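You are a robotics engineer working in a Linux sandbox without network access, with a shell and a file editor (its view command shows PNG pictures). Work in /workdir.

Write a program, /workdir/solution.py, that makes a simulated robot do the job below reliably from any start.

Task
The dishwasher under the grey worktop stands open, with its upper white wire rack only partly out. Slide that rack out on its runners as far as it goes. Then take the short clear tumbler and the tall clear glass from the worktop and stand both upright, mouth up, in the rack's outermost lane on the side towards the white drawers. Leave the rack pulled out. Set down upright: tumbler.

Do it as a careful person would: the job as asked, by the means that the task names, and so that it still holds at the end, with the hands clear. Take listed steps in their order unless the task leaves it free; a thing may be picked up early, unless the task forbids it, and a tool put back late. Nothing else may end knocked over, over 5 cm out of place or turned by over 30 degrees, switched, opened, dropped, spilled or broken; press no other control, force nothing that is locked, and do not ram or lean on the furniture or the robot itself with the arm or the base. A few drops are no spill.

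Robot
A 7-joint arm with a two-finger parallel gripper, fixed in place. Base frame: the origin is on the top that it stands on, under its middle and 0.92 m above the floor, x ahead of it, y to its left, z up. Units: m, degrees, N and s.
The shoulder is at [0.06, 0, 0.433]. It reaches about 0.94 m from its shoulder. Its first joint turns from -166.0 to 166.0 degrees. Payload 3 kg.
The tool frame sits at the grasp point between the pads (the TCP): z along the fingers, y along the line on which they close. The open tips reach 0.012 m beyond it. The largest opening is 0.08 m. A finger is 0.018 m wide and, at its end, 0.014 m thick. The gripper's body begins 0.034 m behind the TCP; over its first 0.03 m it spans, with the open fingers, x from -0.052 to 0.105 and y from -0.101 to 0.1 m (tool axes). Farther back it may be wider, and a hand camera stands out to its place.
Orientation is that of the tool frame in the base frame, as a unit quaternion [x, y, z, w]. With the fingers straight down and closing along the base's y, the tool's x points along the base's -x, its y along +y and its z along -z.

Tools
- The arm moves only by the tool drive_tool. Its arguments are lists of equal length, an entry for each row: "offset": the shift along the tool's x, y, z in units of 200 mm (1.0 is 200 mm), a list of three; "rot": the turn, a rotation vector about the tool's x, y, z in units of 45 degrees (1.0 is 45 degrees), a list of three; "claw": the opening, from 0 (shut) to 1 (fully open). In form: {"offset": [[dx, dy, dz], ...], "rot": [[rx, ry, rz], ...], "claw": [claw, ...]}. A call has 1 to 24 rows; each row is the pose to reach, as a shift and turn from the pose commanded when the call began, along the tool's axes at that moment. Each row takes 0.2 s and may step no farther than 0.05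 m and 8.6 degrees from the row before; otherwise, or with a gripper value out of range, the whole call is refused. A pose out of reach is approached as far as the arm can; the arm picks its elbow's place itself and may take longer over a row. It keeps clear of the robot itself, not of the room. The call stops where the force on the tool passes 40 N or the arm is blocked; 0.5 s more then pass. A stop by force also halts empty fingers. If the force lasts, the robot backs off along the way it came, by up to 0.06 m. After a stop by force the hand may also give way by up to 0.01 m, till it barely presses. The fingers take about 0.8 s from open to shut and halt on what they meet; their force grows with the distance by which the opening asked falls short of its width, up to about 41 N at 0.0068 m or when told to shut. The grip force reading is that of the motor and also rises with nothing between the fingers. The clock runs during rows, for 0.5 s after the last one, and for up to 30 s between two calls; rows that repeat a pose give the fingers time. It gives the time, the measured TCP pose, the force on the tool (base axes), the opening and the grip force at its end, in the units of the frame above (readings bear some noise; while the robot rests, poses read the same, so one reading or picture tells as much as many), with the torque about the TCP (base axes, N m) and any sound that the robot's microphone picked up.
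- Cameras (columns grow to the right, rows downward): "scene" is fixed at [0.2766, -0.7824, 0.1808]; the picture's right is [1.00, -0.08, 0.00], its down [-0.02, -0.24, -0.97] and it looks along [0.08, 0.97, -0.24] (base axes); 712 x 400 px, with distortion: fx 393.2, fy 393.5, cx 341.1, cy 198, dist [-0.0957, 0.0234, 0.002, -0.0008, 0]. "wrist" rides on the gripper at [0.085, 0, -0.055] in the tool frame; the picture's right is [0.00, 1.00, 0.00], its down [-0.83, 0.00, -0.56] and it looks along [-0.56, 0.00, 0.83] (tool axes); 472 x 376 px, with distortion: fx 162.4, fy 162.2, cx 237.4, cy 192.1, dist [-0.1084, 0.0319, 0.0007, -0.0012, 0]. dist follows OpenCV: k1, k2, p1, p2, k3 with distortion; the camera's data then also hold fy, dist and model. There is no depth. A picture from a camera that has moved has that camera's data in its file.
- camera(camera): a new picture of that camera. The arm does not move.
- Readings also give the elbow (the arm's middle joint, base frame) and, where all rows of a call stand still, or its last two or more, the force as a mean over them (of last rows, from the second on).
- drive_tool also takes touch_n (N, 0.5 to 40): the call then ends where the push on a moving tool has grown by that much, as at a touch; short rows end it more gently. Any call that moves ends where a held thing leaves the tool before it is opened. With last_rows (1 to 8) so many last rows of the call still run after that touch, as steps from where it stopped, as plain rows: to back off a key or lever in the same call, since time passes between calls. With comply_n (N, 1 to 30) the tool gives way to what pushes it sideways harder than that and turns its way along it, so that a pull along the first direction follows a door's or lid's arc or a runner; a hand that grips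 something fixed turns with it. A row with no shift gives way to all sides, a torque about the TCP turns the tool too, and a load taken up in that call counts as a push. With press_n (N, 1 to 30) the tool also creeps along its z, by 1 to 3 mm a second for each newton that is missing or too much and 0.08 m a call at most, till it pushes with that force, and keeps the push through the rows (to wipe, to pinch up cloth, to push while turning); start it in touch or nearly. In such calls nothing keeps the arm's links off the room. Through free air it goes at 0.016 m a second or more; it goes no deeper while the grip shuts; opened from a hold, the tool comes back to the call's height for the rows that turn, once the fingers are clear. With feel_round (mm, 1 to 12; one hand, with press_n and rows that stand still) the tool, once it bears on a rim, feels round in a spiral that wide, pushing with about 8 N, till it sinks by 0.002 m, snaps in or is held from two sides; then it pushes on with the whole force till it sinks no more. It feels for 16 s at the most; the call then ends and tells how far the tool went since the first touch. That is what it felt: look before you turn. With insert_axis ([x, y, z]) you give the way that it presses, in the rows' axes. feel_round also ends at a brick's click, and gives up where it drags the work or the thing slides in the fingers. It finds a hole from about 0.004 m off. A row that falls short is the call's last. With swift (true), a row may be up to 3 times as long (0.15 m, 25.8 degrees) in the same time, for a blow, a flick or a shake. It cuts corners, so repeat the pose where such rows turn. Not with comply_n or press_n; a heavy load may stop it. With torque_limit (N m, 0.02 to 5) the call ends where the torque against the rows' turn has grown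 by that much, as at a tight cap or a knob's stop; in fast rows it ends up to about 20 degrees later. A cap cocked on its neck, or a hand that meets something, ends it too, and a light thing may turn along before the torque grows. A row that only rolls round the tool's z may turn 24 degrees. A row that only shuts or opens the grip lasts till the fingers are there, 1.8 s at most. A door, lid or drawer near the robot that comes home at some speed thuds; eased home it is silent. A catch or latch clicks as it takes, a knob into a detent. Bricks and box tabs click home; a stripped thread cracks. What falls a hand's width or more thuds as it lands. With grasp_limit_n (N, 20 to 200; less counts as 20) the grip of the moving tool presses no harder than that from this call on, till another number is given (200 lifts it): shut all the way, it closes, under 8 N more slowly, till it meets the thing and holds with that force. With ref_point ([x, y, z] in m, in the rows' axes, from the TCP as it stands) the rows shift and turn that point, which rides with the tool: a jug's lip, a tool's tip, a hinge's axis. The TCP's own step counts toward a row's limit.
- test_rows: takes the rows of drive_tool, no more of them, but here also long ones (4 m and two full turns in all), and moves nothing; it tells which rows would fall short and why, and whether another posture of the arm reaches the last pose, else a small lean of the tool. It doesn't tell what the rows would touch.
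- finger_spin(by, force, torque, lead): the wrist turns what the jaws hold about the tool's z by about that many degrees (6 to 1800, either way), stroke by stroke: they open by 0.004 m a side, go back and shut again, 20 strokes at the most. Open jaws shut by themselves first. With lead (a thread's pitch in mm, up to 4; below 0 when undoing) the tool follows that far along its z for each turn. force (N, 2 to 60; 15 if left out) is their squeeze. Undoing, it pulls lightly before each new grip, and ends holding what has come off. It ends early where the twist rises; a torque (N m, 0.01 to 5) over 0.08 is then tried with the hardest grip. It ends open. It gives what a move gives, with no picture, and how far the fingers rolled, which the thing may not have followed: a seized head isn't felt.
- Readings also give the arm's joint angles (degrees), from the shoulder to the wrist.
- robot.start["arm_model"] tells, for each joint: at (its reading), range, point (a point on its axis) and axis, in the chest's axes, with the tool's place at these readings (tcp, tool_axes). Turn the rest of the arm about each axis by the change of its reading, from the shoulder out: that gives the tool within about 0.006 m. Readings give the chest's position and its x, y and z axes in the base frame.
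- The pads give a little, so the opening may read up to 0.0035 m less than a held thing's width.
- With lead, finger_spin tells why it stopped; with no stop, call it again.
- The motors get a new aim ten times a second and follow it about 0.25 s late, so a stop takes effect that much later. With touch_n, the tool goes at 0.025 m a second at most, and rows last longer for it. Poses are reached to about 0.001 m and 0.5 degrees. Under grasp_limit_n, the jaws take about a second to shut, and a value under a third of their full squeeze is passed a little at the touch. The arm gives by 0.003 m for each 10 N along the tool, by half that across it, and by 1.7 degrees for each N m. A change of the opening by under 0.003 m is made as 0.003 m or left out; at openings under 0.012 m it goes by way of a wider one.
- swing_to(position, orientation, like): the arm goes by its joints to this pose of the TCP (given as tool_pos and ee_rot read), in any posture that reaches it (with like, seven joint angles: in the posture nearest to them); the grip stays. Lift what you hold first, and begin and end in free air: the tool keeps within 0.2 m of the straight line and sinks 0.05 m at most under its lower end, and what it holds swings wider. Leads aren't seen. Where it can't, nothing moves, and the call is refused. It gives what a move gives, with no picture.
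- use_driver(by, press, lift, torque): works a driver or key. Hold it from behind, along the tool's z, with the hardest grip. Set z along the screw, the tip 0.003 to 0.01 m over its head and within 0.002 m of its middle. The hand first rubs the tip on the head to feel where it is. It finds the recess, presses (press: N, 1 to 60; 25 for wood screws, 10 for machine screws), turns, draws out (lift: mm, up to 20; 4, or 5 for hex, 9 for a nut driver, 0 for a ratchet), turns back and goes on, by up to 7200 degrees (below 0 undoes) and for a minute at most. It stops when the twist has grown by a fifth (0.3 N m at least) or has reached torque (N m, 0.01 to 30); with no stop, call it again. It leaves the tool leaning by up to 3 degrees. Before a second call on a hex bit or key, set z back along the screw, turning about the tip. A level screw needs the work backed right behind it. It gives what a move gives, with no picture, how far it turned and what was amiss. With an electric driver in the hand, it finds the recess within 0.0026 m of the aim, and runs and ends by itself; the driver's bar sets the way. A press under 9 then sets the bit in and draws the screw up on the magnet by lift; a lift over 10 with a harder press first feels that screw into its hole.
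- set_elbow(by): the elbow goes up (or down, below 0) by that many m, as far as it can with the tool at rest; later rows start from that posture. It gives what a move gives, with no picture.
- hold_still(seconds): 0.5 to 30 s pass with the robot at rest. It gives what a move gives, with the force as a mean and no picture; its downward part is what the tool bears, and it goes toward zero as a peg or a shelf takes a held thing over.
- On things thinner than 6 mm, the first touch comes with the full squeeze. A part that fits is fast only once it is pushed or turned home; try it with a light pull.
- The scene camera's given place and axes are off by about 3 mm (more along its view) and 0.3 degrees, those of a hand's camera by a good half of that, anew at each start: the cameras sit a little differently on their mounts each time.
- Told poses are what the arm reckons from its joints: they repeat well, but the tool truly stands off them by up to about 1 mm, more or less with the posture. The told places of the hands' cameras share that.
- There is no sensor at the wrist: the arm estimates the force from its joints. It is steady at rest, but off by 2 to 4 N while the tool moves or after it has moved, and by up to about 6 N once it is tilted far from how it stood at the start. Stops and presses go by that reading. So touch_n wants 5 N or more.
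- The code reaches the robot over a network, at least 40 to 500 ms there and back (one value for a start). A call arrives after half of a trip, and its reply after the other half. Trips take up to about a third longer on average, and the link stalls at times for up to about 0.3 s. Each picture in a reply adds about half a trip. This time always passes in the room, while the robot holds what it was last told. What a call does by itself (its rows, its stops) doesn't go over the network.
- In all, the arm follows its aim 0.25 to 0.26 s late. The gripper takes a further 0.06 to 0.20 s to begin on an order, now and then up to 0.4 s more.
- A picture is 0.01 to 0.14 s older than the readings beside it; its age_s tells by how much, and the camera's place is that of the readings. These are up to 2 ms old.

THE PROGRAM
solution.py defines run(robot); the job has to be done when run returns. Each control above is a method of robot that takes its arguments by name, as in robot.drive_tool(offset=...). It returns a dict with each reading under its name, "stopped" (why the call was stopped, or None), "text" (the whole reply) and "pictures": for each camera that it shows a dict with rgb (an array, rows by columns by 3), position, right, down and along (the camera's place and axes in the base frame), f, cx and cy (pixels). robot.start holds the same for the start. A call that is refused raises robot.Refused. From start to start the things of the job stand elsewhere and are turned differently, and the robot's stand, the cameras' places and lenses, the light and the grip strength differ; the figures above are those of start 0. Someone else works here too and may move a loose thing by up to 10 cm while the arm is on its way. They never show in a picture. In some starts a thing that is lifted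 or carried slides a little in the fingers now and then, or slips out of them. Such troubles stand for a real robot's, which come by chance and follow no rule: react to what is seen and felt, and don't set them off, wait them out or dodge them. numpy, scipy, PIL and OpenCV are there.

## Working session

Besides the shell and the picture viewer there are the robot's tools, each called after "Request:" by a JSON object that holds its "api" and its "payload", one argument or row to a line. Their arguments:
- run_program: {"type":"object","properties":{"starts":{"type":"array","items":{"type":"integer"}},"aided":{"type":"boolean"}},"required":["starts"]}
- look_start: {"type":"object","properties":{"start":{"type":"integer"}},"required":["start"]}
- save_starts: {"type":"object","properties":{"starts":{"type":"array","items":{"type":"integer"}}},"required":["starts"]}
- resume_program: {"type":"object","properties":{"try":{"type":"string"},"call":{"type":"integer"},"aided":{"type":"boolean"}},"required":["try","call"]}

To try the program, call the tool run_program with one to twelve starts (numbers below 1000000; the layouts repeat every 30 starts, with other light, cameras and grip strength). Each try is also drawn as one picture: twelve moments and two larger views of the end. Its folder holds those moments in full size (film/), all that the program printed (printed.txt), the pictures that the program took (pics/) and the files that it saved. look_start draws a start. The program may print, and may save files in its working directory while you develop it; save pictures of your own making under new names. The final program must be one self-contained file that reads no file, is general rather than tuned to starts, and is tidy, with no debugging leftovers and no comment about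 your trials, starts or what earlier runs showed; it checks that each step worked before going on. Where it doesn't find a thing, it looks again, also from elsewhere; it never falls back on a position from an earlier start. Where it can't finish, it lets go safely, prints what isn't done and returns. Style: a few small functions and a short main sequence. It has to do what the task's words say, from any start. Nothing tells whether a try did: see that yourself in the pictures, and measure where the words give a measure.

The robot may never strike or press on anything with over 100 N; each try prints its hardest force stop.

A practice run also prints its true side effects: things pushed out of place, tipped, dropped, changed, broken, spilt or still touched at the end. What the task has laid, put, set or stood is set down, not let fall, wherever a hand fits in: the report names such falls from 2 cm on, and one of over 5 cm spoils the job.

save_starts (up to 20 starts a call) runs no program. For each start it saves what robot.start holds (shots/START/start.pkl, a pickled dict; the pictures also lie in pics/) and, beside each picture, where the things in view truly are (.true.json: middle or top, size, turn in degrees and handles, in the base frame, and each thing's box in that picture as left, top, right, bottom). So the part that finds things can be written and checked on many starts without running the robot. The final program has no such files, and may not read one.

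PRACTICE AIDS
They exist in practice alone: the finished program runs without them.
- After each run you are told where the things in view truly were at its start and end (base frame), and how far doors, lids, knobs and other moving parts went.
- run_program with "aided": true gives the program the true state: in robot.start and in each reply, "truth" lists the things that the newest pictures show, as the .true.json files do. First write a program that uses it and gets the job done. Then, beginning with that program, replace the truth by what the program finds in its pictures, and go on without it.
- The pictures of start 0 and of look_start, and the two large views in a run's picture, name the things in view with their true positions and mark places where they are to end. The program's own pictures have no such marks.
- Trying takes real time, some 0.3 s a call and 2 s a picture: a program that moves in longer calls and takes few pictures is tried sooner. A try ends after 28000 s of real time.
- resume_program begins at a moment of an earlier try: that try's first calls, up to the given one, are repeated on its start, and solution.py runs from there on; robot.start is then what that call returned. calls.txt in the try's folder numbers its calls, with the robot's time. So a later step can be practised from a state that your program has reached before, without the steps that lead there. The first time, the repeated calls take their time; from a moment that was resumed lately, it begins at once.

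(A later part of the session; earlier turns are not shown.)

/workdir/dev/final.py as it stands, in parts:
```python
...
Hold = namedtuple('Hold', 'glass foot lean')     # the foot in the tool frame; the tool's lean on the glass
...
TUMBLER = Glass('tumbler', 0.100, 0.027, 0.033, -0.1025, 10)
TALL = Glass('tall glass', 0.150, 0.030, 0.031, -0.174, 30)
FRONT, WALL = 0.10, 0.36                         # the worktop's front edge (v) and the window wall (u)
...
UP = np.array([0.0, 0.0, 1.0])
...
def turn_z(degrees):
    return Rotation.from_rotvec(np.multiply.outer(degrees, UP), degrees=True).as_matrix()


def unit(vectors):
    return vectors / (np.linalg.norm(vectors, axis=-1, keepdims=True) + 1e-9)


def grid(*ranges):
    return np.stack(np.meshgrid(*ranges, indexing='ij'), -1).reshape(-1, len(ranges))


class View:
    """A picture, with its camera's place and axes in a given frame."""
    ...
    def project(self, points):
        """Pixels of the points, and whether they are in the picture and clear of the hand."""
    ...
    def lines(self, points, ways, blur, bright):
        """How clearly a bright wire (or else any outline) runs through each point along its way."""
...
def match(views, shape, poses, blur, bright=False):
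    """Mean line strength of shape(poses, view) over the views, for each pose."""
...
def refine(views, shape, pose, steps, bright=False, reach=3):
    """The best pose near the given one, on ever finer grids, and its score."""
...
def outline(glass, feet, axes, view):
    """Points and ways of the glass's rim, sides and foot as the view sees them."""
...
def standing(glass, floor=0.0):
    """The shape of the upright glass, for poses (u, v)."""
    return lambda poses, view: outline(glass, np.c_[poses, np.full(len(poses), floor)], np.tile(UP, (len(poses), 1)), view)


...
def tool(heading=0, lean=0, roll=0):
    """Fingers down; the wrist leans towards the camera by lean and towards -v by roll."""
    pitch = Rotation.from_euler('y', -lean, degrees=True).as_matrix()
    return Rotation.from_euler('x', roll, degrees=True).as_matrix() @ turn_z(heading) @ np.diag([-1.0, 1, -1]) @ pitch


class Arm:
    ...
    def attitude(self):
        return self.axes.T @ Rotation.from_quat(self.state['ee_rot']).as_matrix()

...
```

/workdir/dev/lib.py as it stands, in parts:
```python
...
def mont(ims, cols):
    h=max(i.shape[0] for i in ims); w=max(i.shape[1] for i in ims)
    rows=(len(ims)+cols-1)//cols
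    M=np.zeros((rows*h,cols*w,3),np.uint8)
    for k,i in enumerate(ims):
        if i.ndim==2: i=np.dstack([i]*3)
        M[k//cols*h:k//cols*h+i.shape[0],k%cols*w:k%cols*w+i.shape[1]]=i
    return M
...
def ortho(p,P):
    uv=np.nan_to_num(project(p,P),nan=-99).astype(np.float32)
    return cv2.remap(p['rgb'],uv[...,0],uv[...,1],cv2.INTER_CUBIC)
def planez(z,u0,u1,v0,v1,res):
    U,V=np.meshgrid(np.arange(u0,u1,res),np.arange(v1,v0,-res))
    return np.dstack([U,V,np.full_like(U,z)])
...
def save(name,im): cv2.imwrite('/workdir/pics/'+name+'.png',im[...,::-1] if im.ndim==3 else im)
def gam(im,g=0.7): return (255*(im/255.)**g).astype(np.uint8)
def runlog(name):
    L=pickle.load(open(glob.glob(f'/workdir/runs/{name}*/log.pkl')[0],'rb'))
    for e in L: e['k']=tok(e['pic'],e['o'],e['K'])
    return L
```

Request:
{"api": "run_program", "payload": {
  "starts": [0,2,3,6,15,19,26,28],
  "aided": true
}}

```text
start 0: the program ran to its end; ended at 35 s after 27 calls; force stops 0; side effects: highball glass tipped; dw upper was not taken as far as it goes; picture: runs/018_start0/film.png
truly, at the start (base frame, m): upper dishwasher rack middle [0.292, 0.261, -0.32], slid to 0.18 (shut 0.0, open 0.44); plain tumbler middle [0.492, 0.353, 0.05], turned 11.0 degrees; upper rack glass lane top [0.157, 0.129, -0.346], turned 45.0 degrees; tall glass middle [0.272, 0.51, 0.075], turned 64.0 degrees; dishwasher water valve middle [0.729, 0.23, 0.109], turned to 180.0 degrees (shut 0.0, open 180.0)
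truly, at the end (base frame, m): upper dishwasher rack middle [0.292, 0.261, -0.32], slid to 0.18 (shut 0.0, open 0.44); plain tumbler middle [0.397, 0.352, 0.05], turned 29.0 degrees; upper rack glass lane top [0.157, 0.129, -0.346], turned 45.0 degrees; tall glass middle [0.211, 0.422, 0.031], turned 139.0 degrees; blue slotted block middle [0.154, 0.638, 0.093], turned 48.0 degrees; pink pot holder pad middle [0.305, 0.735, 0.375], its own corners [[0.216, 0.839, 0.376], [0.307, 0.73, 0.239], [0.405, 0.648, 0.373], [0.305, 0.737, 0.516]], 10% lying open; salt pot lid middle [0.169, 0.798, 0.1], turned 45.0 degrees; beige pot holder middle [-0.135, 0.625, 0.387], turned 45.0 degrees; salt pot middle [0.171, 0.8, 0.041], turned 23.0 degrees; pink pot holder middle [0.306, 0.737, 0.523], turned -46.0 degrees; round pot holder middle [0.06, 0.82, 0.482], turned 45.0 degrees; butter paddle middle [0.138, 0.872, 0.098], turned 45.0 degrees
truly, parts that move: upper dishwasher rack slides from 0 (shut) to 440 (open) mm: 180 at the start, 180 to 180 on the way, 180 at the end; dishwasher water valve turns from 0 (shut) to 180 (open) degrees: 180 at the start, 180 to 180 on the way, 180 at the end
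tall glass [0.054 0.401 0.031] 176 139.0

start 2: the program ran to its end; ended at 26 s after 20 calls; force stops 0; side effects: highball glass tipped; dw upper was not taken as far as it goes; picture: runs/018_start2/film.png
truly, at the start (base frame, m): upper dishwasher rack middle [0.292, 0.332, -0.32], slid to 0.18 (shut 0.0, open 0.44); plain tumbler middle [0.489, 0.508, 0.05], turned -161.0 degrees; upper rack glass lane top [0.157, 0.199, -0.346], turned 45.0 degrees; tall glass middle [0.347, 0.578, 0.075], turned 27.0 degrees
truly, at the end (base frame, m): upper dishwasher rack middle [0.292, 0.332, -0.32], slid to 0.18 (shut 0.0, open 0.44); plain tumbler middle [0.489, 0.508, 0.05], turned -161.0 degrees; upper rack glass lane top [0.157, 0.199, -0.346], turned 45.0 degrees; tall glass middle [0.258, 0.504, 0.031], turned -47.0 degrees; pink pot holder pad middle [0.305, 0.806, 0.375], its own corners [[0.216, 0.91, 0.376], [0.307, 0.801, 0.239], [0.405, 0.719, 0.373], [0.305, 0.808, 0.516]], 10% lying open; blue slotted block middle [0.027, 0.583, 0.093], turned 48.0 degrees; salt pot lid middle [0.169, 0.869, 0.1], turned 45.0 degrees; pink pot holder middle [0.306, 0.808, 0.523], turned -46.0 degrees; salt pot middle [0.171, 0.87, 0.041], turned 23.0 degrees; beige pot holder middle [-0.135, 0.695, 0.387], turned 45.0 degrees; butter paddle middle [0.138, 0.943, 0.098], turned 45.0 degrees; round pot holder middle [0.06, 0.891, 0.482], turned 45.0 degrees
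truly, parts that move: upper dishwasher rack slides from 0 (shut) to 440 (open) mm: 180 at the start, 180 to 180 on the way, 180 at the end; dishwasher water valve turns from 0 (shut) to 180 (open) degrees: 180 at the start, 180 to 180 on the way, 180 at the end
tall glass [0.095 0.375 0.031] 188 -47.0

start 3: the program ran to its end; ended at 35 s after 25 calls; force stops 0; side effects: highball glass tipped; dw upper was not taken as far as it goes; picture: runs/018_start3/film.png
truly, at the start (base frame, m): upper dishwasher rack middle [0.442, 0.028, -0.32], slid to 0.18 (shut 0.0, open 0.44); plain tumbler middle [0.525, 0.25, 0.05], turned 81.0 degrees; upper rack glass lane top [0.252, 0.03, -0.346], turned 0.0 degrees; tall glass middle [0.702, 0.044, 0.075], turned 175.0 degrees; dishwasher water valve middle [0.728, -0.303, 0.109], turned to 180.0 degrees (shut 0.0, open 180.0)
truly, at the end (base frame, m): upper dishwasher rack middle [0.442, 0.028, -0.32], slid to 0.18 (shut 0.0, open 0.44); plain tumbler middle [0.603, 0.263, 0.05], turned 55.0 degrees; tall glass middle [0.733, 0.153, 0.031], turned 164.0 degrees; pink pot holder pad middle [0.785, 0.355, 0.375], its own corners [[0.796, 0.491, 0.376], [0.784, 0.349, 0.239], [0.795, 0.222, 0.373], [0.787, 0.356, 0.516]], 10% lying open; salt pot lid middle [0.734, 0.495, 0.1], turned 0.0 degrees; salt pot middle [0.736, 0.495, 0.041], turned -22.0 degrees; blue slotted block middle [0.486, 0.393, 0.093], turned 3.0 degrees; butter paddle middle [0.764, 0.569, 0.098], turned 0.0 degrees; round pot holder middle [0.672, 0.588, 0.482], turned 0.0 degrees
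truly, parts that move: upper dishwasher rack slides from 0 (shut) to 440 (open) mm: 180 at the start, 180 to 180 on the way, 180 at the end; dishwasher water valve turns from 0 (shut) to 180 (open) degrees: 180 at the start, 180 to 180 on the way, 180 at the end
tall glass [0.289 0.355 0.031] 77 164.0

start 6: the program ran to its end; ended at 41 s after 25 calls; force stops 0; side effects: highball glass tipped; dw upper was not taken as far as it goes; picture: runs/018_start6/film.png
truly, at the start (base frame, m): upper dishwasher rack middle [0.442, 0.028, -0.32], slid to 0.18 (shut 0.0, open 0.44); plain tumbler middle [0.631, 0.239, 0.05], turned -98.0 degrees; upper rack glass lane top [0.252, 0.03, -0.346], turned 0.0 degrees; tall glass middle [0.383, 0.222, 0.075], turned -157.0 degrees; pink pot holder pad middle [0.785, 0.355, 0.375], its own corners [[0.796, 0.491, 0.376], [0.784, 0.349, 0.239], [0.795, 0.222, 0.373], [0.787, 0.356, 0.516]], 10% lying open; blue slotted block middle [0.454, 0.393, 0.093], turned 3.0 degrees
truly, at the end (base frame, m): upper dishwasher rack middle [0.442, 0.028, -0.32], slid to 0.18 (shut 0.0, open 0.44); plain tumbler middle [0.559, 0.198, 0.05], turned -137.0 degrees; upper rack glass lane top [0.252, 0.03, -0.346], turned 0.0 degrees; tall glass middle [0.474, 0.298, 0.031], turned 108.0 degrees; blue slotted block middle [0.454, 0.393, 0.093], turned 3.0 degrees; pink pot holder pad middle [0.785, 0.355, 0.375], its own corners [[0.796, 0.491, 0.376], [0.784, 0.349, 0.239], [0.795, 0.222, 0.373], [0.787, 0.356, 0.516]], 10% lying open; beige pot holder middle [0.396, 0.588, 0.387], turned 0.0 degrees; salt pot lid middle [0.734, 0.495, 0.1], turned 0.0 degrees; salt pot middle [0.736, 0.495, 0.041], turned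 -22.0 degrees; pink pot holder middle [0.787, 0.355, 0.523], turned -91.0 degrees; round pot holder middle [0.672, 0.588, 0.482], turned 0.0 degrees; butter paddle middle [0.764, 0.569, 0.098], turned 0.0 degrees
truly, parts that move: upper dishwasher rack slides from 0 (shut) to 440 (open) mm: 180 at the start, 180 to 180 on the way, 180 at the end; dishwasher water valve turns from 0 (shut) to 180 (open) degrees: 180 at the start, 180 to 180 on the way, 180 at the end
tall glass [0.03  0.5   0.031] 32 108.0

start 15: the program ran to its end; ended at 33 s after 24 calls; force stops 0; side effects: highball glass tipped; dw upper was not taken as far as it goes; picture: runs/018_start15/film.png
truly, at the start (base frame, m): upper dishwasher rack middle [0.292, 0.332, -0.32], slid to 0.18 (shut 0.0, open 0.44); plain tumbler middle [0.345, 0.266, 0.05], turned -159.0 degrees; tall glass middle [0.513, 0.451, 0.075], turned 131.0 degrees; blue slotted block middle [0.19, 0.605, 0.093], turned 48.0 degrees
truly, at the end (base frame, m): upper dishwasher rack middle [0.292, 0.332, -0.32], slid to 0.18 (shut 0.0, open 0.44); plain tumbler middle [0.352, 0.329, 0.05], turned -158.0 degrees; tall glass middle [0.43, 0.527, 0.031], turned 56.0 degrees; pink pot holder pad middle [0.305, 0.806, 0.375], its own corners [[0.216, 0.91, 0.376], [0.307, 0.801, 0.239], [0.405, 0.719, 0.373], [0.305, 0.808, 0.516]], 10% lying open; blue slotted block middle [0.19, 0.605, 0.093], turned 48.0 degrees; pink pot holder middle [0.306, 0.808, 0.523], turned -46.0 degrees; salt pot lid middle [0.169, 0.869, 0.1], turned 45.0 degrees; salt pot middle [0.171, 0.87, 0.041], turned 23.0 degrees
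truly, parts that move: upper dishwasher rack slides from 0 (shut) to 440 (open) mm: 180 at the start, 180 to 180 on the way, 180 at the end; dishwasher water valve turns from 0 (shut) to 180 (open) degrees: 180 at the start, 180 to 180 on the way, 180 at the end
tall glass [0.233 0.27  0.031] 87 56.0

start 19: the program ran to its end; ended at 36 s after 26 calls; force stops 0; side effects: highball glass tipped; dw upper was not taken as far as it goes; picture: runs/018_start19/film.png
truly, at the start (base frame, m): upper dishwasher rack middle [0.442, 0.028, -0.32], slid to 0.18 (shut 0.0, open 0.44); plain tumbler middle [0.423, 0.066, 0.05], turned 92.0 degrees; upper rack glass lane top [0.252, 0.03, -0.346], turned 0.0 degrees; tall glass middle [0.668, 0.14, 0.075], turned -157.0 degrees; dishwasher water valve middle [0.728, -0.303, 0.109], turned to 180.0 degrees (shut 0.0, open 180.0); blue slotted block middle [0.562, 0.341, 0.093], turned 3.0 degrees
truly, at the end (base frame, m): upper dishwasher rack middle [0.442, 0.028, -0.32], slid to 0.18 (shut 0.0, open 0.44); plain tumbler middle [0.437, 0.161, 0.05], turned 107.0 degrees; upper rack glass lane top [0.252, 0.03, -0.346], turned 0.0 degrees; tall glass middle [0.57, 0.076, 0.031], turned 128.0 degrees; blue slotted block middle [0.562, 0.341, 0.093], turned 3.0 degrees; pink pot holder pad middle [0.785, 0.355, 0.375], its own corners [[0.796, 0.491, 0.376], [0.784, 0.349, 0.239], [0.795, 0.222, 0.373], [0.787, 0.356, 0.516]], 10% lying open; pink pot holder middle [0.787, 0.355, 0.523], turned -91.0 degrees; salt pot lid middle [0.734, 0.495, 0.1], turned 0.0 degrees; salt pot middle [0.736, 0.495, 0.041], turned -22.0 degrees
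truly, parts that move: upper dishwasher rack slides from 0 (shut) to 440 (open) mm: 180 at the start, 180 to 180 on the way, 180 at the end; dishwasher water valve turns from 0 (shut) to 180 (open) degrees: 180 at the start, 180 to 180 on the way, 180 at the end
tall glass [0.126 0.278 0.031] 225 128.0

start 26: the program ran to its end; ended at 37 s after 25 calls; force stops 0; side effects: highball glass tipped; dw upper was not taken as far as it goes; picture: runs/018_start26/film.png
truly, at the start (base frame, m): upper dishwasher rack middle [-0.028, 0.442, -0.32], slid to 0.18 (shut 0.0, open 0.44); plain tumbler middle [-0.131, 0.432, 0.05], turned 52.0 degrees; upper rack glass lane top [-0.03, 0.252, -0.346], turned 90.0 degrees; tall glass middle [-0.134, 0.609, 0.075], turned -113.0 degrees
truly, at the end (base frame, m): upper dishwasher rack middle [-0.028, 0.442, -0.32], slid to 0.18 (shut 0.0, open 0.44); plain tumbler middle [-0.035, 0.433, 0.05], turned 55.0 degrees; upper rack glass lane top [-0.03, 0.252, -0.346], turned 90.0 degrees; tall glass middle [-0.17, 0.497, 0.031], turned 168.0 degrees; blue slotted block middle [-0.303, 0.562, 0.093], turned 93.0 degrees; pink pot holder pad middle [-0.355, 0.785, 0.375], its own corners [[-0.491, 0.796, 0.376], [-0.35, 0.784, 0.239], [-0.222, 0.795, 0.373], [-0.356, 0.787, 0.516]], 10% lying open; salt pot lid middle [-0.495, 0.734, 0.1], turned 90.0 degrees; beige pot holder middle [-0.588, 0.396, 0.387], turned 90.0 degrees; salt pot middle [-0.495, 0.736, 0.041], turned 68.0 degrees; butter paddle middle [-0.569, 0.764, 0.098], turned 90.0 degrees
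truly, parts that move: upper dishwasher rack slides from 0 (shut) to 440 (open) mm: 180 at the start, 180 to 180 on the way, 180 at the end; dishwasher water valve turns from 0 (shut) to 180 (open) degrees: 180 at the start, 180 to 180 on the way, 180 at the end
tall glass [0.053 0.372 0.031] 148 168.0

start 28: the program ran to its end; ended at 39 s after 24 calls; force stops 0; side effects: highball glass tipped; dw upper was not taken as far as it goes; picture: runs/018_start28/film.png
truly, at the start (base frame, m): upper dishwasher rack middle [0.442, 0.028, -0.32], slid to 0.18 (shut 0.0, open 0.44); plain tumbler middle [0.705, 0.096, 0.05], turned 40.0 degrees; upper rack glass lane top [0.252, 0.03, -0.346], turned 0.0 degrees; tall glass middle [0.47, 0.31, 0.075], turned -116.0 degrees; dishwasher water valve middle [0.728, -0.303, 0.109], turned to 180.0 degrees (shut 0.0, open 180.0)
truly, at the end (base frame, m): upper dishwasher rack middle [0.442, 0.028, -0.32], slid to 0.18 (shut 0.0, open 0.44); plain tumbler middle [0.717, 0.192, 0.05], turned 36.0 degrees; upper rack glass lane top [0.252, 0.03, -0.346], turned 0.0 degrees; tall glass middle [0.588, 0.327, 0.031], turned -82.0 degrees; pink pot holder pad middle [0.785, 0.355, 0.375], its own corners [[0.796, 0.491, 0.376], [0.784, 0.349, 0.239], [0.795, 0.222, 0.373], [0.787, 0.356, 0.516]], 10% lying open; salt pot lid middle [0.734, 0.495, 0.1], turned 0.0 degrees; blue slotted block middle [0.562, 0.49, 0.093], turned 3.0 degrees; salt pot middle [0.736, 0.495, 0.041], turned -22.0 degrees; pink pot holder middle [0.787, 0.355, 0.523], turned -91.0 degrees; butter paddle middle [0.764, 0.569, 0.098], turned 0.0 degrees; round pot holder middle [0.672, 0.588, 0.482], turned 0.0 degrees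; beige pot holder middle [0.396, 0.588, 0.387], turned 0.0 degrees
truly, parts that move: upper dishwasher rack slides from 0 (shut) to 440 (open) mm: 180 at the start, 180 to 180 on the way, 180 at the end; dishwasher water valve turns from 0 (shut) to 180 (open) degrees: 180 at the start, 180 to 180 on the way, 180 at the end
tall glass [0.144 0.529 0.031] 359 -82.0
```

```bash
cd /workdir/dev; cat > ly.py <<'E'
from lib import *
def cases():
    C=[]
    for d in sorted(glob.glob('/workdir/runs/018_start*')):
        L=runlog(d.split('/')[-1]); dirs=pickle.load(open(d+'/dirs.pkl','rb')); C.append((d.split('/')[-1],'tall glass',L,dirs['tall glass']))
    C.append(('017_start12','tall glass',[e for e in runlog('017_start12') if 119<e['n']<128],264))
    C.append(('014_start16','plain tumbler',[e for e in runlog('014_start16') if 36<e['n']<45]+[e for e in runlog('014_start16') if e['n']==26],211))
    out=[]
    for n,name,L,a in C:
        T=[(t,e) for e in L for t in e['truth'] if t['name']==name]; t,e=T[-1]
        p=(np.array(t['centre'])-e['o'])@e['K']; ky=np.degrees(np.arctan2(e['K'][1,0],e['K'][0,0]))
        h=min([(t['yaw']-ky+k*90)%360 for k in range(4)],key=lambda h:abs((h-a+180)%360-180))
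        out.append((n,name,L,np.r_[p[:2],h]))
    return out
if __name__=='__main__':
    ims=[]
    for n,name,L,p in cases():
        print(n,p,len(L))
        a=np.radians(p[2]); R=np.array([[np.cos(a),-np.sin(a),0],[np.sin(a),np.cos(a),0],[0,0,1]])
        P=planez(0.031,-.12,.12,-.06,.06,0.0008)@R.T+[p[0],p[1],0]
        for e in (L[4:7]+L[2:4]+L[:2])[:4]:
            im=ortho(e['k'],P).astype(np.float32); m=np.median(im,(0,1))
            ims.append(np.clip(128+(im/m-1)*450,0,255).astype(np.uint8))
    save('a',mont(ims,4))
E
python3 ly.py
```

```text
018_start0 [  0.0544   0.4009 184.    ] 7
018_start15 [  0.2333   0.2701 101.    ] 7
018_start19 [  0.126   0.278 218.   ] 7
018_start2 [  0.0955   0.3755 178.    ] 7
018_start26 [  0.053   0.372 168.   ] 7
018_start28 [0.144 0.529 8.   ] 7
018_start3 [ 0.289  0.355 74.   ] 7
018_start6 [ 0.03  0.5  18.  ] 7
017_start12 [  0.2191   0.3097 264.24  ] 4
014_start16 [ -0.1165   0.2663 214.915 ] 5/workdir/dev/ly.py:23: RuntimeWarning: divide by zero encountered in divide
  ims.append(np.clip(128+(im/m-1)*450,0,255).astype(np.uint8))
/workdir/dev/ly.py:23: RuntimeWarning: invalid value encountered in divide
  ims.append(np.clip(128+(im/m-1)*450,0,255).astype(np.uint8))
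/workdir/dev/ly.py:23: RuntimeWarning: invalid value encountered in cast
  ims.append(np.clip(128+(im/m-1)*450,0,255).astype(np.uint8))
```

View /workdir/pics/a.png

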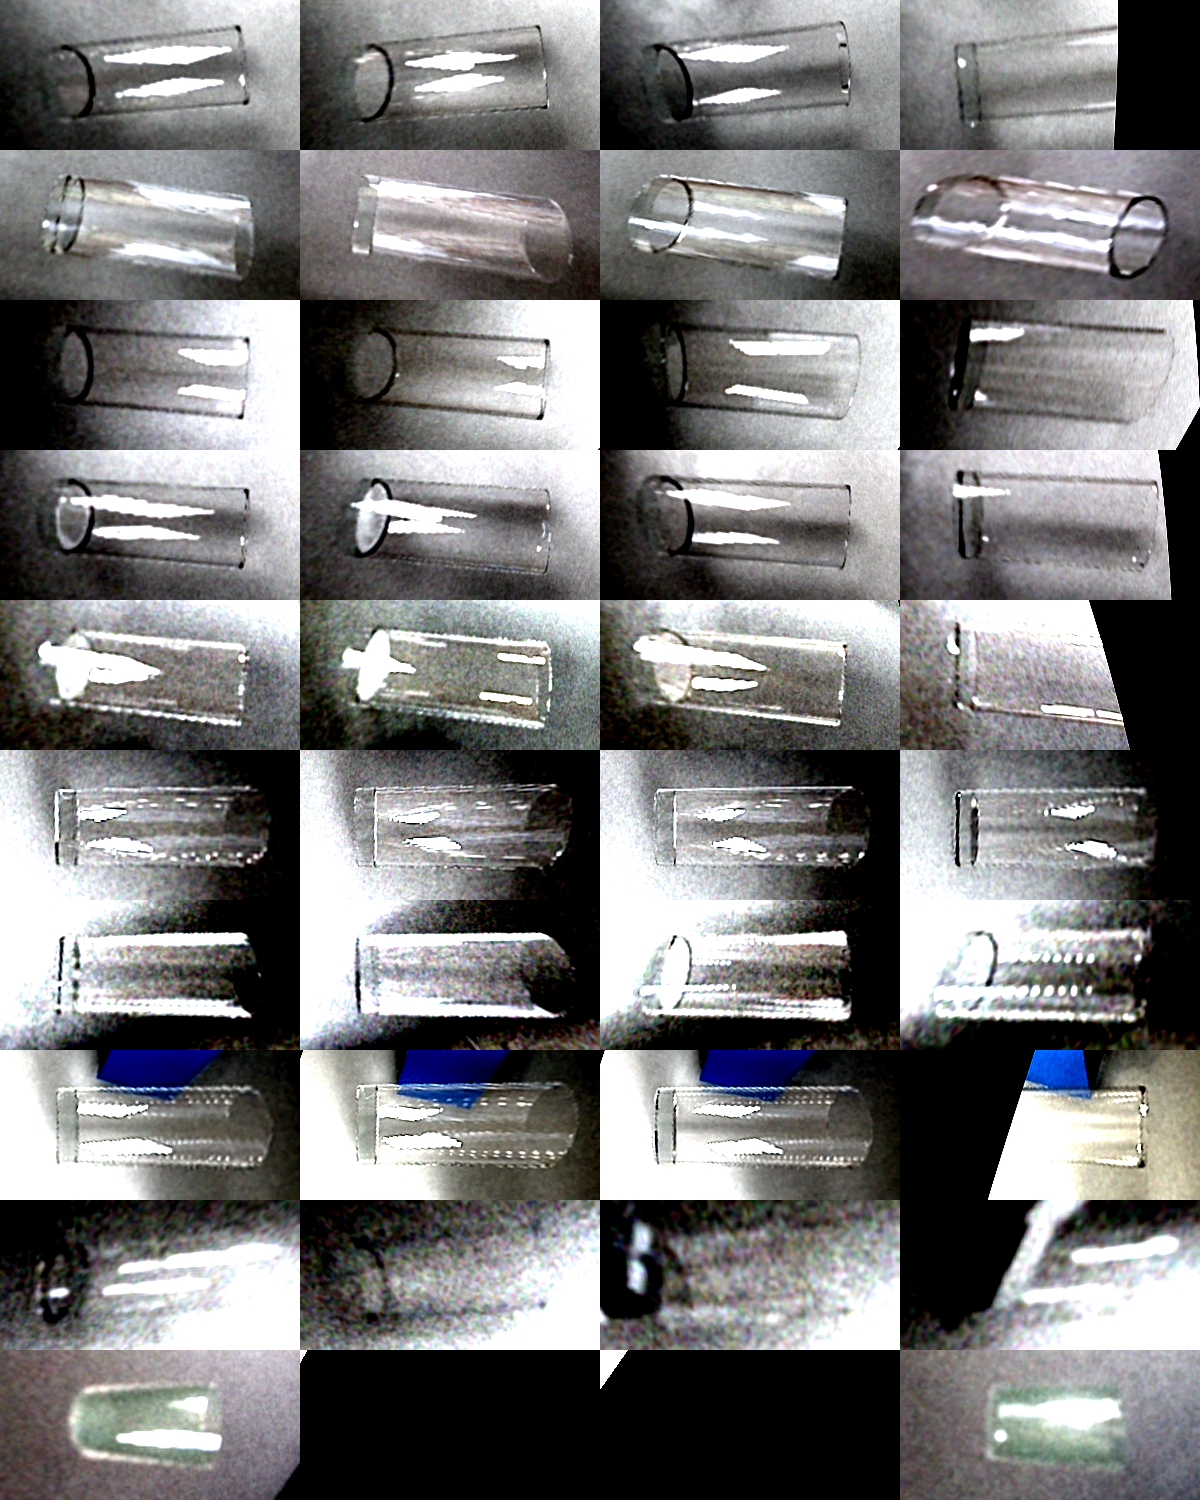

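```bash
cd /workdir/dev; cat > t6.py <<'E'
from ly import *
import time
exec(open('final.py').read())
C=cases()
class Thin(View):
    MED=9
    def derivatives(self, blur):
        if blur not in self.slopes:
            grey=self.rgb.mean(2)
            light=np.log(grey+12)-np.log(cv2.medianBlur(grey.round().astype(np.uint8),self.MED).astype(np.float32)+12)
            light = cv2.GaussianBlur(light, (0, 0), blur)
            self.slopes[blur] = (
                np.dstack([cv2.Sobel(light, -1, *n) * blur / 8 for n in ((1, 0), (0, 1))]),
                np.dstack([cv2.Sobel(light, -1, *n) * blur ** 2 / 4 for n in ((2, 0), (0, 2), (1, 1))]))
        return self.slopes[blur]
def lying2(glass, base):
    def shape(poses, view):
        axes = unit(turn_z(poses[:, 2])[..., 0] + UP * (glass.rim_radius - glass.foot_radius) / glass.height)
        middles = np.c_[poses[:, :2], np.full(len(poses), (glass.rim_radius + glass.foot_radius) / 2)]
        feet=middles - axes * glass.height / 2
        p,w=outline(glass, feet, axes, view)
        # rim 24, foot 8, sides 16
        inner=feet[:,None]+base*axes[:,None]+(p[:,:24:2]-(feet+axes*glass.height)[:,None])*(glass.foot_radius-0.002)/glass.rim_radius
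        return np.concatenate([p[:,:24:2],p[:,24:],p[:,32:],inner],1),np.concatenate([w[:,:24:2],w[:,24:],w[:,32:],w[:,:24:2]],1)
    return shape
if __name__=='__main__':
  for n,name,L,p in C:
    g=TALL if name=='tall glass' else TUMBLER
    row=[n]
    for cls in (View,Thin):
        V=[cls(e['pic'],True,e['o'],e['K']) for e in L]
        sh=lying2(g,0.014 if g is TALL else 0.008)
        cl=V[4:7] or V[:4]
        tp,ts=refine(cl,sh,p,(0.002,0.002,3),reach=4)
        fp,fs=refine(cl,sh,tp+[0,0,180],(0.002,0.002,1),reach=3)
        s4=refine(V[:4],sh,tp,(0.001,0.001,1),reach=1)[1]
        t0=time.time()
        places=grid(np.arange(-0.2,0.33,0.008),np.arange(0.13,0.7,0.008))
        poses=np.vstack([np.c_[places,np.full(len(places),h)] for h in range(0,360,15)])
        sc=match(V[:4],sh,poses,1.6); far=np.linalg.norm(poses[:,:2]-tp[:2],axis=1)>0.09
        b=poses[sc.argmax()]
        row.append('| err %s close %.2f flip %.2f survey %.2f coarse %.2f ghost %.2f at %s best %s'%(((tp-p)*[1e3,1e3,1]).round(),ts,fs,s4,sc[~far].max(),sc[far].max(),poses[far][sc[far].argmax(),:2].round(2),((b-tp)*[1e3,1e3,1]).round()))
    print(row[0],row[1],'\n           ',row[2],round(time.time()-t0,1))
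E
python3 t6.py
```

```text
018_start0 | err [-1. -1.  7.] close 0.35 flip 0.27 survey 0.30 coarse 0.23 ghost 0.21 at [0.17 0.6 ] best [ -13.   -6. -176.] 
            | err [ 0. -1.  6.] close 0.32 flip 0.28 survey 0.25 coarse 0.18 ghost 0.13 at [0.27 0.7 ] best [2. 2. 5.] 4.1
018_start15 | err [ 1.  1. -8.] close 0.35 flip 0.25 survey 0.34 coarse 0.31 ghost 0.21 at [0.29 0.66] best [-2. -5. -3.] 
            | err [ 2. -1. -7.] close 0.24 flip 0.19 survey 0.23 coarse 0.24 ghost 0.17 at [0.29 0.56] best [ 52.  12. 176.] 4.1
018_start19 | err [-1. -3. -4.] close 0.42 flip 0.29 survey 0.32 coarse 0.24 ghost 0.23 at [0.3  0.66] best [ 3. -1. -4.] 
            | err [-1. -3. -4.] close 0.38 flip 0.36 survey 0.28 coarse 0.23 ghost 0.15 at [0.26 0.7 ] best [-5. -1. -4.] 4.0
018_start2 | err [-3. -1. -4.] close 0.35 flip 0.28 survey 0.27 coarse 0.23 ghost 0.23 at [0.28 0.31] best [187. -60. -84.] 
            | err [-3. -2. -5.] close 0.33 flip 0.25 survey 0.21 coarse 0.18 ghost 0.13 at [0.06 0.14] best [ 4. -4.  7.] 3.8
018_start26 | err [-0.  1. -6.] close 0.38 flip 0.28 survey 0.29 coarse 0.29 ghost 0.19 at [-0.11  0.19] best [ 3. -3.  3.] 
            | err [-2.  3. -7.] close 0.29 flip 0.25 survey 0.26 coarse 0.28 ghost 0.12 at [0.29 0.24] best [ -3.  -5. 184.] 4.1
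018_start28 | err [ 1. -2.  0.] close 0.35 flip 0.27 survey 0.34 coarse 0.24 ghost 0.25 at [0.14 0.69] best [ -8. 163. 247.] 
            | err [ 1. -1.  0.] close 0.30 flip 0.25 survey 0.28 coarse 0.20 ghost 0.15 at [0.27 0.69] best [  7.   3. 187.] 4.1
018_start3 | err [-1.  2.  1.] close 0.49 flip 0.44 survey 0.45 coarse 0.41 ghost 0.23 at [0.04 0.6 ] best [-0. -3.  0.] 
            | err [-1.  1.  0.] close 0.35 flip 0.32 survey 0.36 coarse 0.33 ghost 0.13 at [-0.03  0.61] best [ 0. -2.  1.] 3.9
018_start6 | err [2. 0. 0.] close 0.40 flip 0.33 survey 0.37 coarse 0.30 ghost 0.21 at [-0.02  0.69] best [ 1.  6. -3.] 
            | err [2. 1. 1.] close 0.35 flip 0.30 survey 0.32 coarse 0.26 ghost 0.14 at [0.01 0.6 ] best [ 0.  5. -4.] 4.0
017_start12 | err [-2. -3.  4.] close 0.21 flip 0.18 survey 0.21 coarse 0.19 ghost 0.21 at [0.01 0.6 ] best [-209.  295.    2.] 
            | err [-1. -2.  6.] close 0.12 flip 0.11 survey 0.12 coarse 0.12 ghost 0.13 at [0.27 0.7 ] best [  54.  390. -165.] 3.9
014_start16 | err [-1.  2. -2.] close 0.39 flip 0.28 survey 0.20 coarse 0.18 ghost 0.19 at [0.27 0.22] best [ 389.  -50. -123.] 
            | err [-1.  2. -2.] close 0.35 flip 0.27 survey 0.13 coarse 0.16 ghost 0.16 at [0.1  0.15] best [ 5. -2. -3.] 3.9
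```

```bash
cd /workdir/dev; cat > t7.py <<'E'
from ly import *
from t6 import *
def parts(views,shape,poses,blur):
    out=[]
    for part in np.array_split(poses,len(poses)//1000+1):
        total=count=0
        for view in views:
            s,seen=view.lines(*shape(part,view),blur,False)
            total=total+s.reshape(len(part),-1,8).mean(2); count=count+seen.reshape(len(part),-1,8).mean(2)
        out.append(total/np.maximum(count,0.5*len(views)))
    return np.concatenate(out)
def lying3(glass, base):
    def shape(poses, view):
        axes = unit(turn_z(poses[:, 2])[..., 0] + UP * (glass.rim_radius - glass.foot_radius) / glass.height)
        middles = np.c_[poses[:, :2], np.full(len(poses), (glass.rim_radius + glass.foot_radius) / 2)]
        feet=middles - axes * glass.height / 2
        p,w=outline(glass, feet, axes, view)
        inner=feet[:,None]+base*axes[:,None]+(p[:,1:24:3]-(feet+axes*glass.height)[:,None])*(glass.foot_radius-0.002)/glass.rim_radius
        return np.concatenate([p[:,1:24:3],p[:,24:],inner],1),np.concatenate([w[:,1:24:3],w[:,24:],w[:,1:24:3]],1)
    return shape
AG={'mean':lambda P:P.mean(1),'m+min':lambda P:(P.mean(1)+P.min(1))/2,'low-half':lambda P:np.sort(P,1)[:,:(P.shape[1]+1)//2].mean(1),'sqrt':lambda P:np.sqrt(np.maximum(P,0)).mean(1)**2,'drop2':lambda P:np.sort(P,1)[:,:-2].mean(1),'min':lambda P:P.min(1)}
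if __name__=='__main__':
  print(list(AG))
  for n,name,L,p in C:
    g=TALL if name=='tall glass' else TUMBLER
    V=[View(e['pic'],True,e['o'],e['K']) for e in L]
    sh=lying3(g,0.014 if g is TALL else 0.008)
    places=grid(np.arange(-0.2,0.33,0.007),np.arange(0.13,0.63,0.007))
    poses=np.vstack([np.c_[places,np.full(len(places),h)] for h in range(0,360,12)])
    P=parts(V[:4],sh,poses,1.5); d=np.linalg.norm(poses[:,:2]-p[:2],axis=1); near=d<0.02; far=d>0.09
    print(n,*['%.2f/%.2f'%(f(P)[near].max(),f(P)[far].max()) for f in AG.values()],P[near][P[near].mean(1).argmax()].round(2))
  print('standing')
  for d in sorted(glob.glob('/workdir/runs/017_start*'))+['/workdir/runs/011_start16']:
    L=runlog(d.split('/')[-1]); S=[e for e in L if 'survey' in e['tag']][:4]
    V=[View(e['pic'],True,e['o'],e['K']) for e in S]
    T={t['name']:((np.array(t['centre'])-e['o'])@e['K'])[:2] for e in S for t in e['truth']}
    places = grid(np.arange(-0.3, WALL - 0.025, 0.005), np.arange(FRONT, 0.76, 0.005))
    row=[]
    for g,nm in ((TUMBLER,'plain tumbler'),(TALL,'tall glass')):
        P=parts(V,standing(g),places,1.3); dd=np.linalg.norm(places-T[nm],axis=1); near=dd<0.012; far=dd>0.03
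        row+=['%.2f/%.2f'%(f(P)[near].max(),f(P)[far].max()) for f in AG.values()]+['|']
    print(d[-7:],*row)
E
python3 t7.py
```

```text
['mean', 'm+min', 'low-half', 'sqrt', 'drop2', 'min']
018_start0 0.19/0.19 0.12/0.14 0.08/0.15 0.16/0.18 0.08/0.15 0.06/0.10 [0.11 0.08 0.25 0.43 0.06]
018_start15 0.27/0.19 0.16/0.18 0.15/0.18 0.24/0.19 0.15/0.18 0.06/0.16 [ 0.22  0.2   0.57  0.39 -0.  ]
018_start19 0.23/0.18 0.15/0.11 0.10/0.14 0.19/0.17 0.10/0.14 0.07/0.09 [0.09 0.12 0.31 0.53 0.07]
018_start2 0.20/0.21 0.11/0.14 0.09/0.14 0.16/0.19 0.09/0.14 0.04/0.12 [0.03 0.15 0.23 0.5  0.08]
018_start26 0.22/0.19 0.06/0.12 0.06/0.12 0.18/0.16 0.06/0.12 0.02/0.09 [ 0.12  0.16  0.4   0.53 -0.12]
018_start28 0.28/0.17 0.21/0.12 0.19/0.11 0.26/0.15 0.19/0.11 0.14/0.08 [0.14 0.26 0.44 0.37 0.17]
018_start3 0.37/0.21 0.23/0.13 0.15/0.13 0.32/0.18 0.15/0.13 0.12/0.11 [ 0.16  0.31  0.66  0.75 -0.04]
018_start6 0.29/0.27 0.21/0.18 0.22/0.18 0.27/0.22 0.22/0.18 0.14/0.15 [0.12 0.39 0.37 0.5  0.1 ]
017_start12 0.15/0.22 0.05/0.14 0.08/0.14 0.13/0.18 0.08/0.14 0.01/0.12 [-0.06  0.19  0.22  0.32  0.1 ]
014_start16 0.16/0.17 0.10/0.11 0.09/0.11 0.14/0.15 0.09/0.11 0.06/0.10 [-0.13  0.09  0.12  0.45  0.26]
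standingTraceback (most recent call last):
  File "/workdir/dev/t7.py", line 36, in <module>
    T={t['name']:((np.array(t['centre'])-e['o'])@e['K'])[:2] for e in S for t in e['truth']}
                            ~^^^^^^^^^^
KeyError: 'centre'
```

```bash
cd /workdir/dev; cat > q.py <<'E'
from lib import *
exec(open('final.py').read())
ims=[]
for r in ('017_start12','017_start6','017_start0'):
    L=[e for e in runlog(r) if 'check_hold' in e['tag']]
    H=[e for e in L if e['hold'][0]=='tumbler']; G=[e for e in L if e['hold'][0]!='tumbler']
    for e in (H[1],H[-1],G[1],G[-1]):
        im=gam(e['pic']['rgb']).copy(); v=View(e['pic'],False,e['o'],e['K']); g=TUMBLER if e['hold'][0]=='tumbler' else TALL
        P,A=e['pose']; p,_=outline(g,(P+A@e['hold'][1])[None],(A@tool(0,e['hold'][2]).T@UP)[None],v)
        im=cv2.resize(im,None,fx=1.5,fy=1.5)
        for x,y in v.project(p)[0][0]: cv2.circle(im,(int(x*1.5),int(y*1.5)),1,(255,0,0),-1)
        ims.append(im[170:500,190:520])
save('a',mont(ims,4))
E
python3 q.py
```

```text
(no output)
```

View /workdir/pics/a.png

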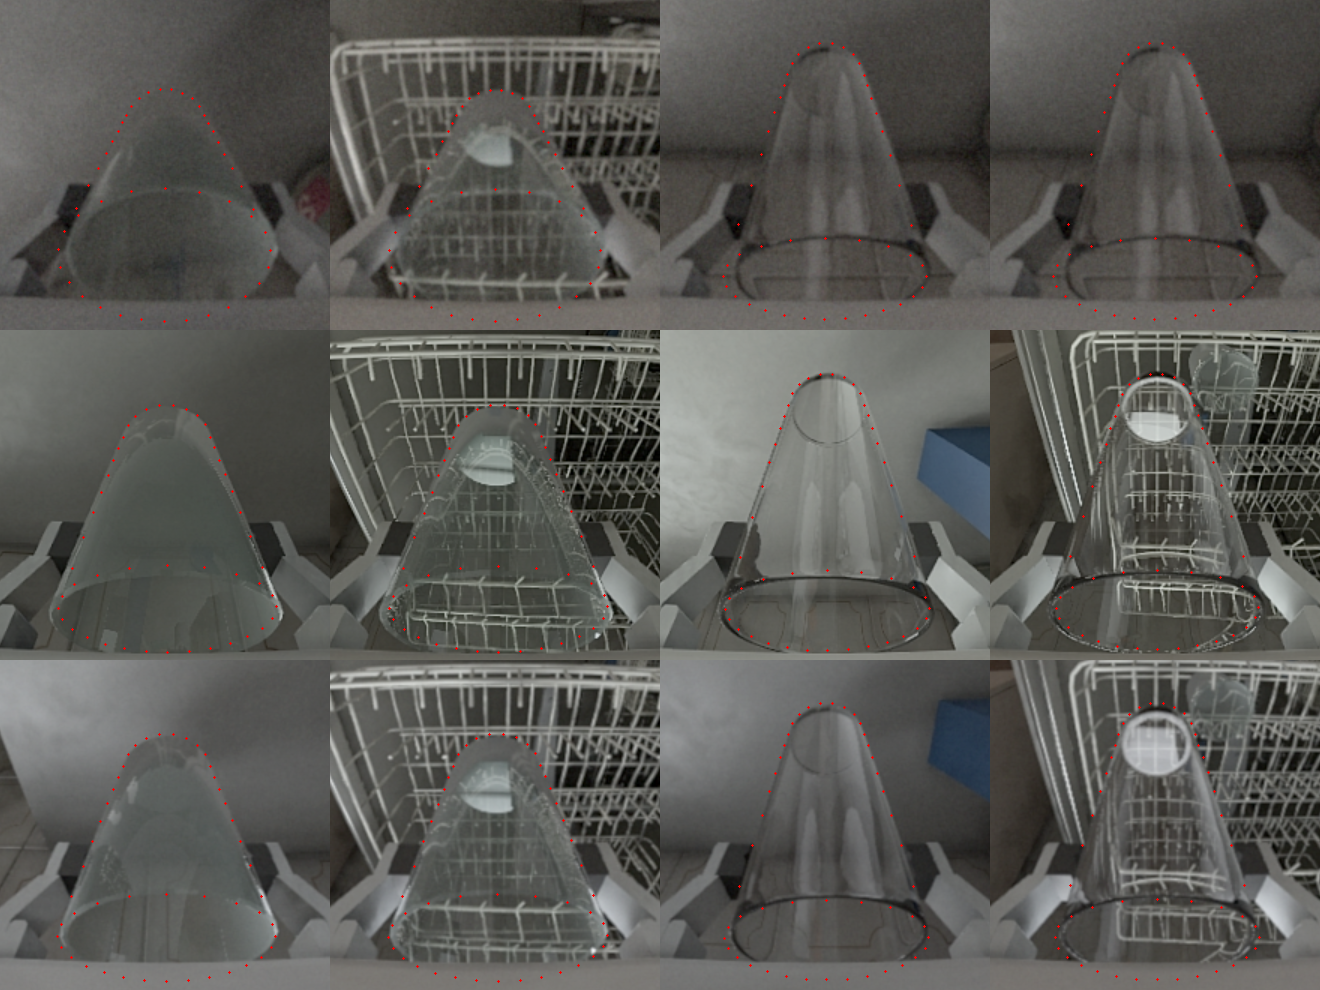

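```bash
cd /workdir/dev; cat > t8.py <<'E'
from lib import *
import time
exec(open('final.py').read())
def held(hold, place, attitude):
    def shape(poses, view):
        turns = Rotation.from_rotvec(np.outer(poses[:, 3], [0, 1, 0]), degrees=True)
        feet = turns.apply(hold.foot) + poses[:, :3]
        axes = turns.apply(tool(0, hold.lean).T @ UP)
        return outline(hold.glass, place + feet @ attitude.T, axes @ attitude.T, view)
    return shape
res=[]
for d in sorted(glob.glob('/workdir/runs/017_start*')):
    L=[e for e in runlog(d.split('/')[-1]) if 'check_hold' in e['tag']]; row=[]
    for e in L:
        g=TUMBLER if e['hold'][0]=='tumbler' else TALL; P,A=e['pose']; h=Hold(g,*e['hold'][1:])
        t=[t for t in e['truth'] if g.name in t['name']]
        if not t: continue
        c=((np.array(t[0]['centre'])-e['o'])@e['K']-P)@A-(h.foot+tool(0,h.lean).T@UP*g.height/2)
        v=View(e['pic'],True,e['o'],e['K']); sh=held(h,P,A); t0=time.time()
        poses=grid(np.arange(-0.009,0.0091,0.0015),[-0.001,0,0.001],np.arange(-0.003,0.036,0.0015),np.arange(-24,25,2))
        sc=match([v],sh,poses,2.0); p=poses[sc.argmax()]
        small=(poses[:,2]<0.008)&(abs(poses[:,3])<5)
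        res.append((g is TALL,P[1]<0.05,*(p[:3]*1e3),p[3],*(c*1e3),sc.max(),sc[small].max(),sc[~small&((poses[:,2]>0.014)|(abs(poses[:,3])>10))].max()))
R=np.array(res); np.set_printoptions(precision=2)
for tall in (0,1):
  for off in (0,1):
    r=R[(R[:,0]==tall)&(R[:,1]==off)]
    print(tall,off,len(r),'errx',np.percentile(r[:,2]-r[:,6],[0,50,100]),'errz',np.percentile(r[:,4]-r[:,8],[0,10,50,90,100]),'pitch',np.percentile(r[:,5],[0,10,50,90,100]),'score',np.percentile(r[:,9],[0,50,100]),'true-big',np.percentile(r[:,10]-r[:,11],[0,10,50]),'bigscore',np.percentile(r[:,11],[50,100]))
print(time.time()-t0)
E
python3 t8.py
```

```text
0 0 36 errx [-10.25  -1.25   4.59] errz [-3.1  -2.4   1.35  6.05  8.6 ] pitch [-14.  -2.   0.   4.   6.] score [0.42 0.57 0.76] true-big [-0.02  0.03  0.1 ] bigscore [0.49 0.61]
0 1 26 errx [-9.65 -1.19  4.65] errz [-2.91 -2.71  0.11  8.16 17.21] pitch [-24. -16.  -2.   1.   2.] score [0.37 0.51 0.69] true-big [-0.08 -0.02  0.07] bigscore [0.44 0.6 ]
1 0 33 errx [-8.78 -3.1   5.61] errz [-3.39 -2.85  3.5   5.3   8.1 ] pitch [-2.  0.  2.  2.  4.] score [0.48 0.64 0.74] true-big [0.13 0.16 0.23] bigscore [0.41 0.53]
1 1 22 errx [-9.23 -4.4   0.2 ] errz [-3.52 -2.61  2.06  5.28  6.9 ] pitch [-2.  -2.  -2.   1.8  4. ] score [0.5  0.63 0.7 ] true-big [0.1  0.12 0.19] bigscore [0.43 0.49]
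0.14485383033752441
```

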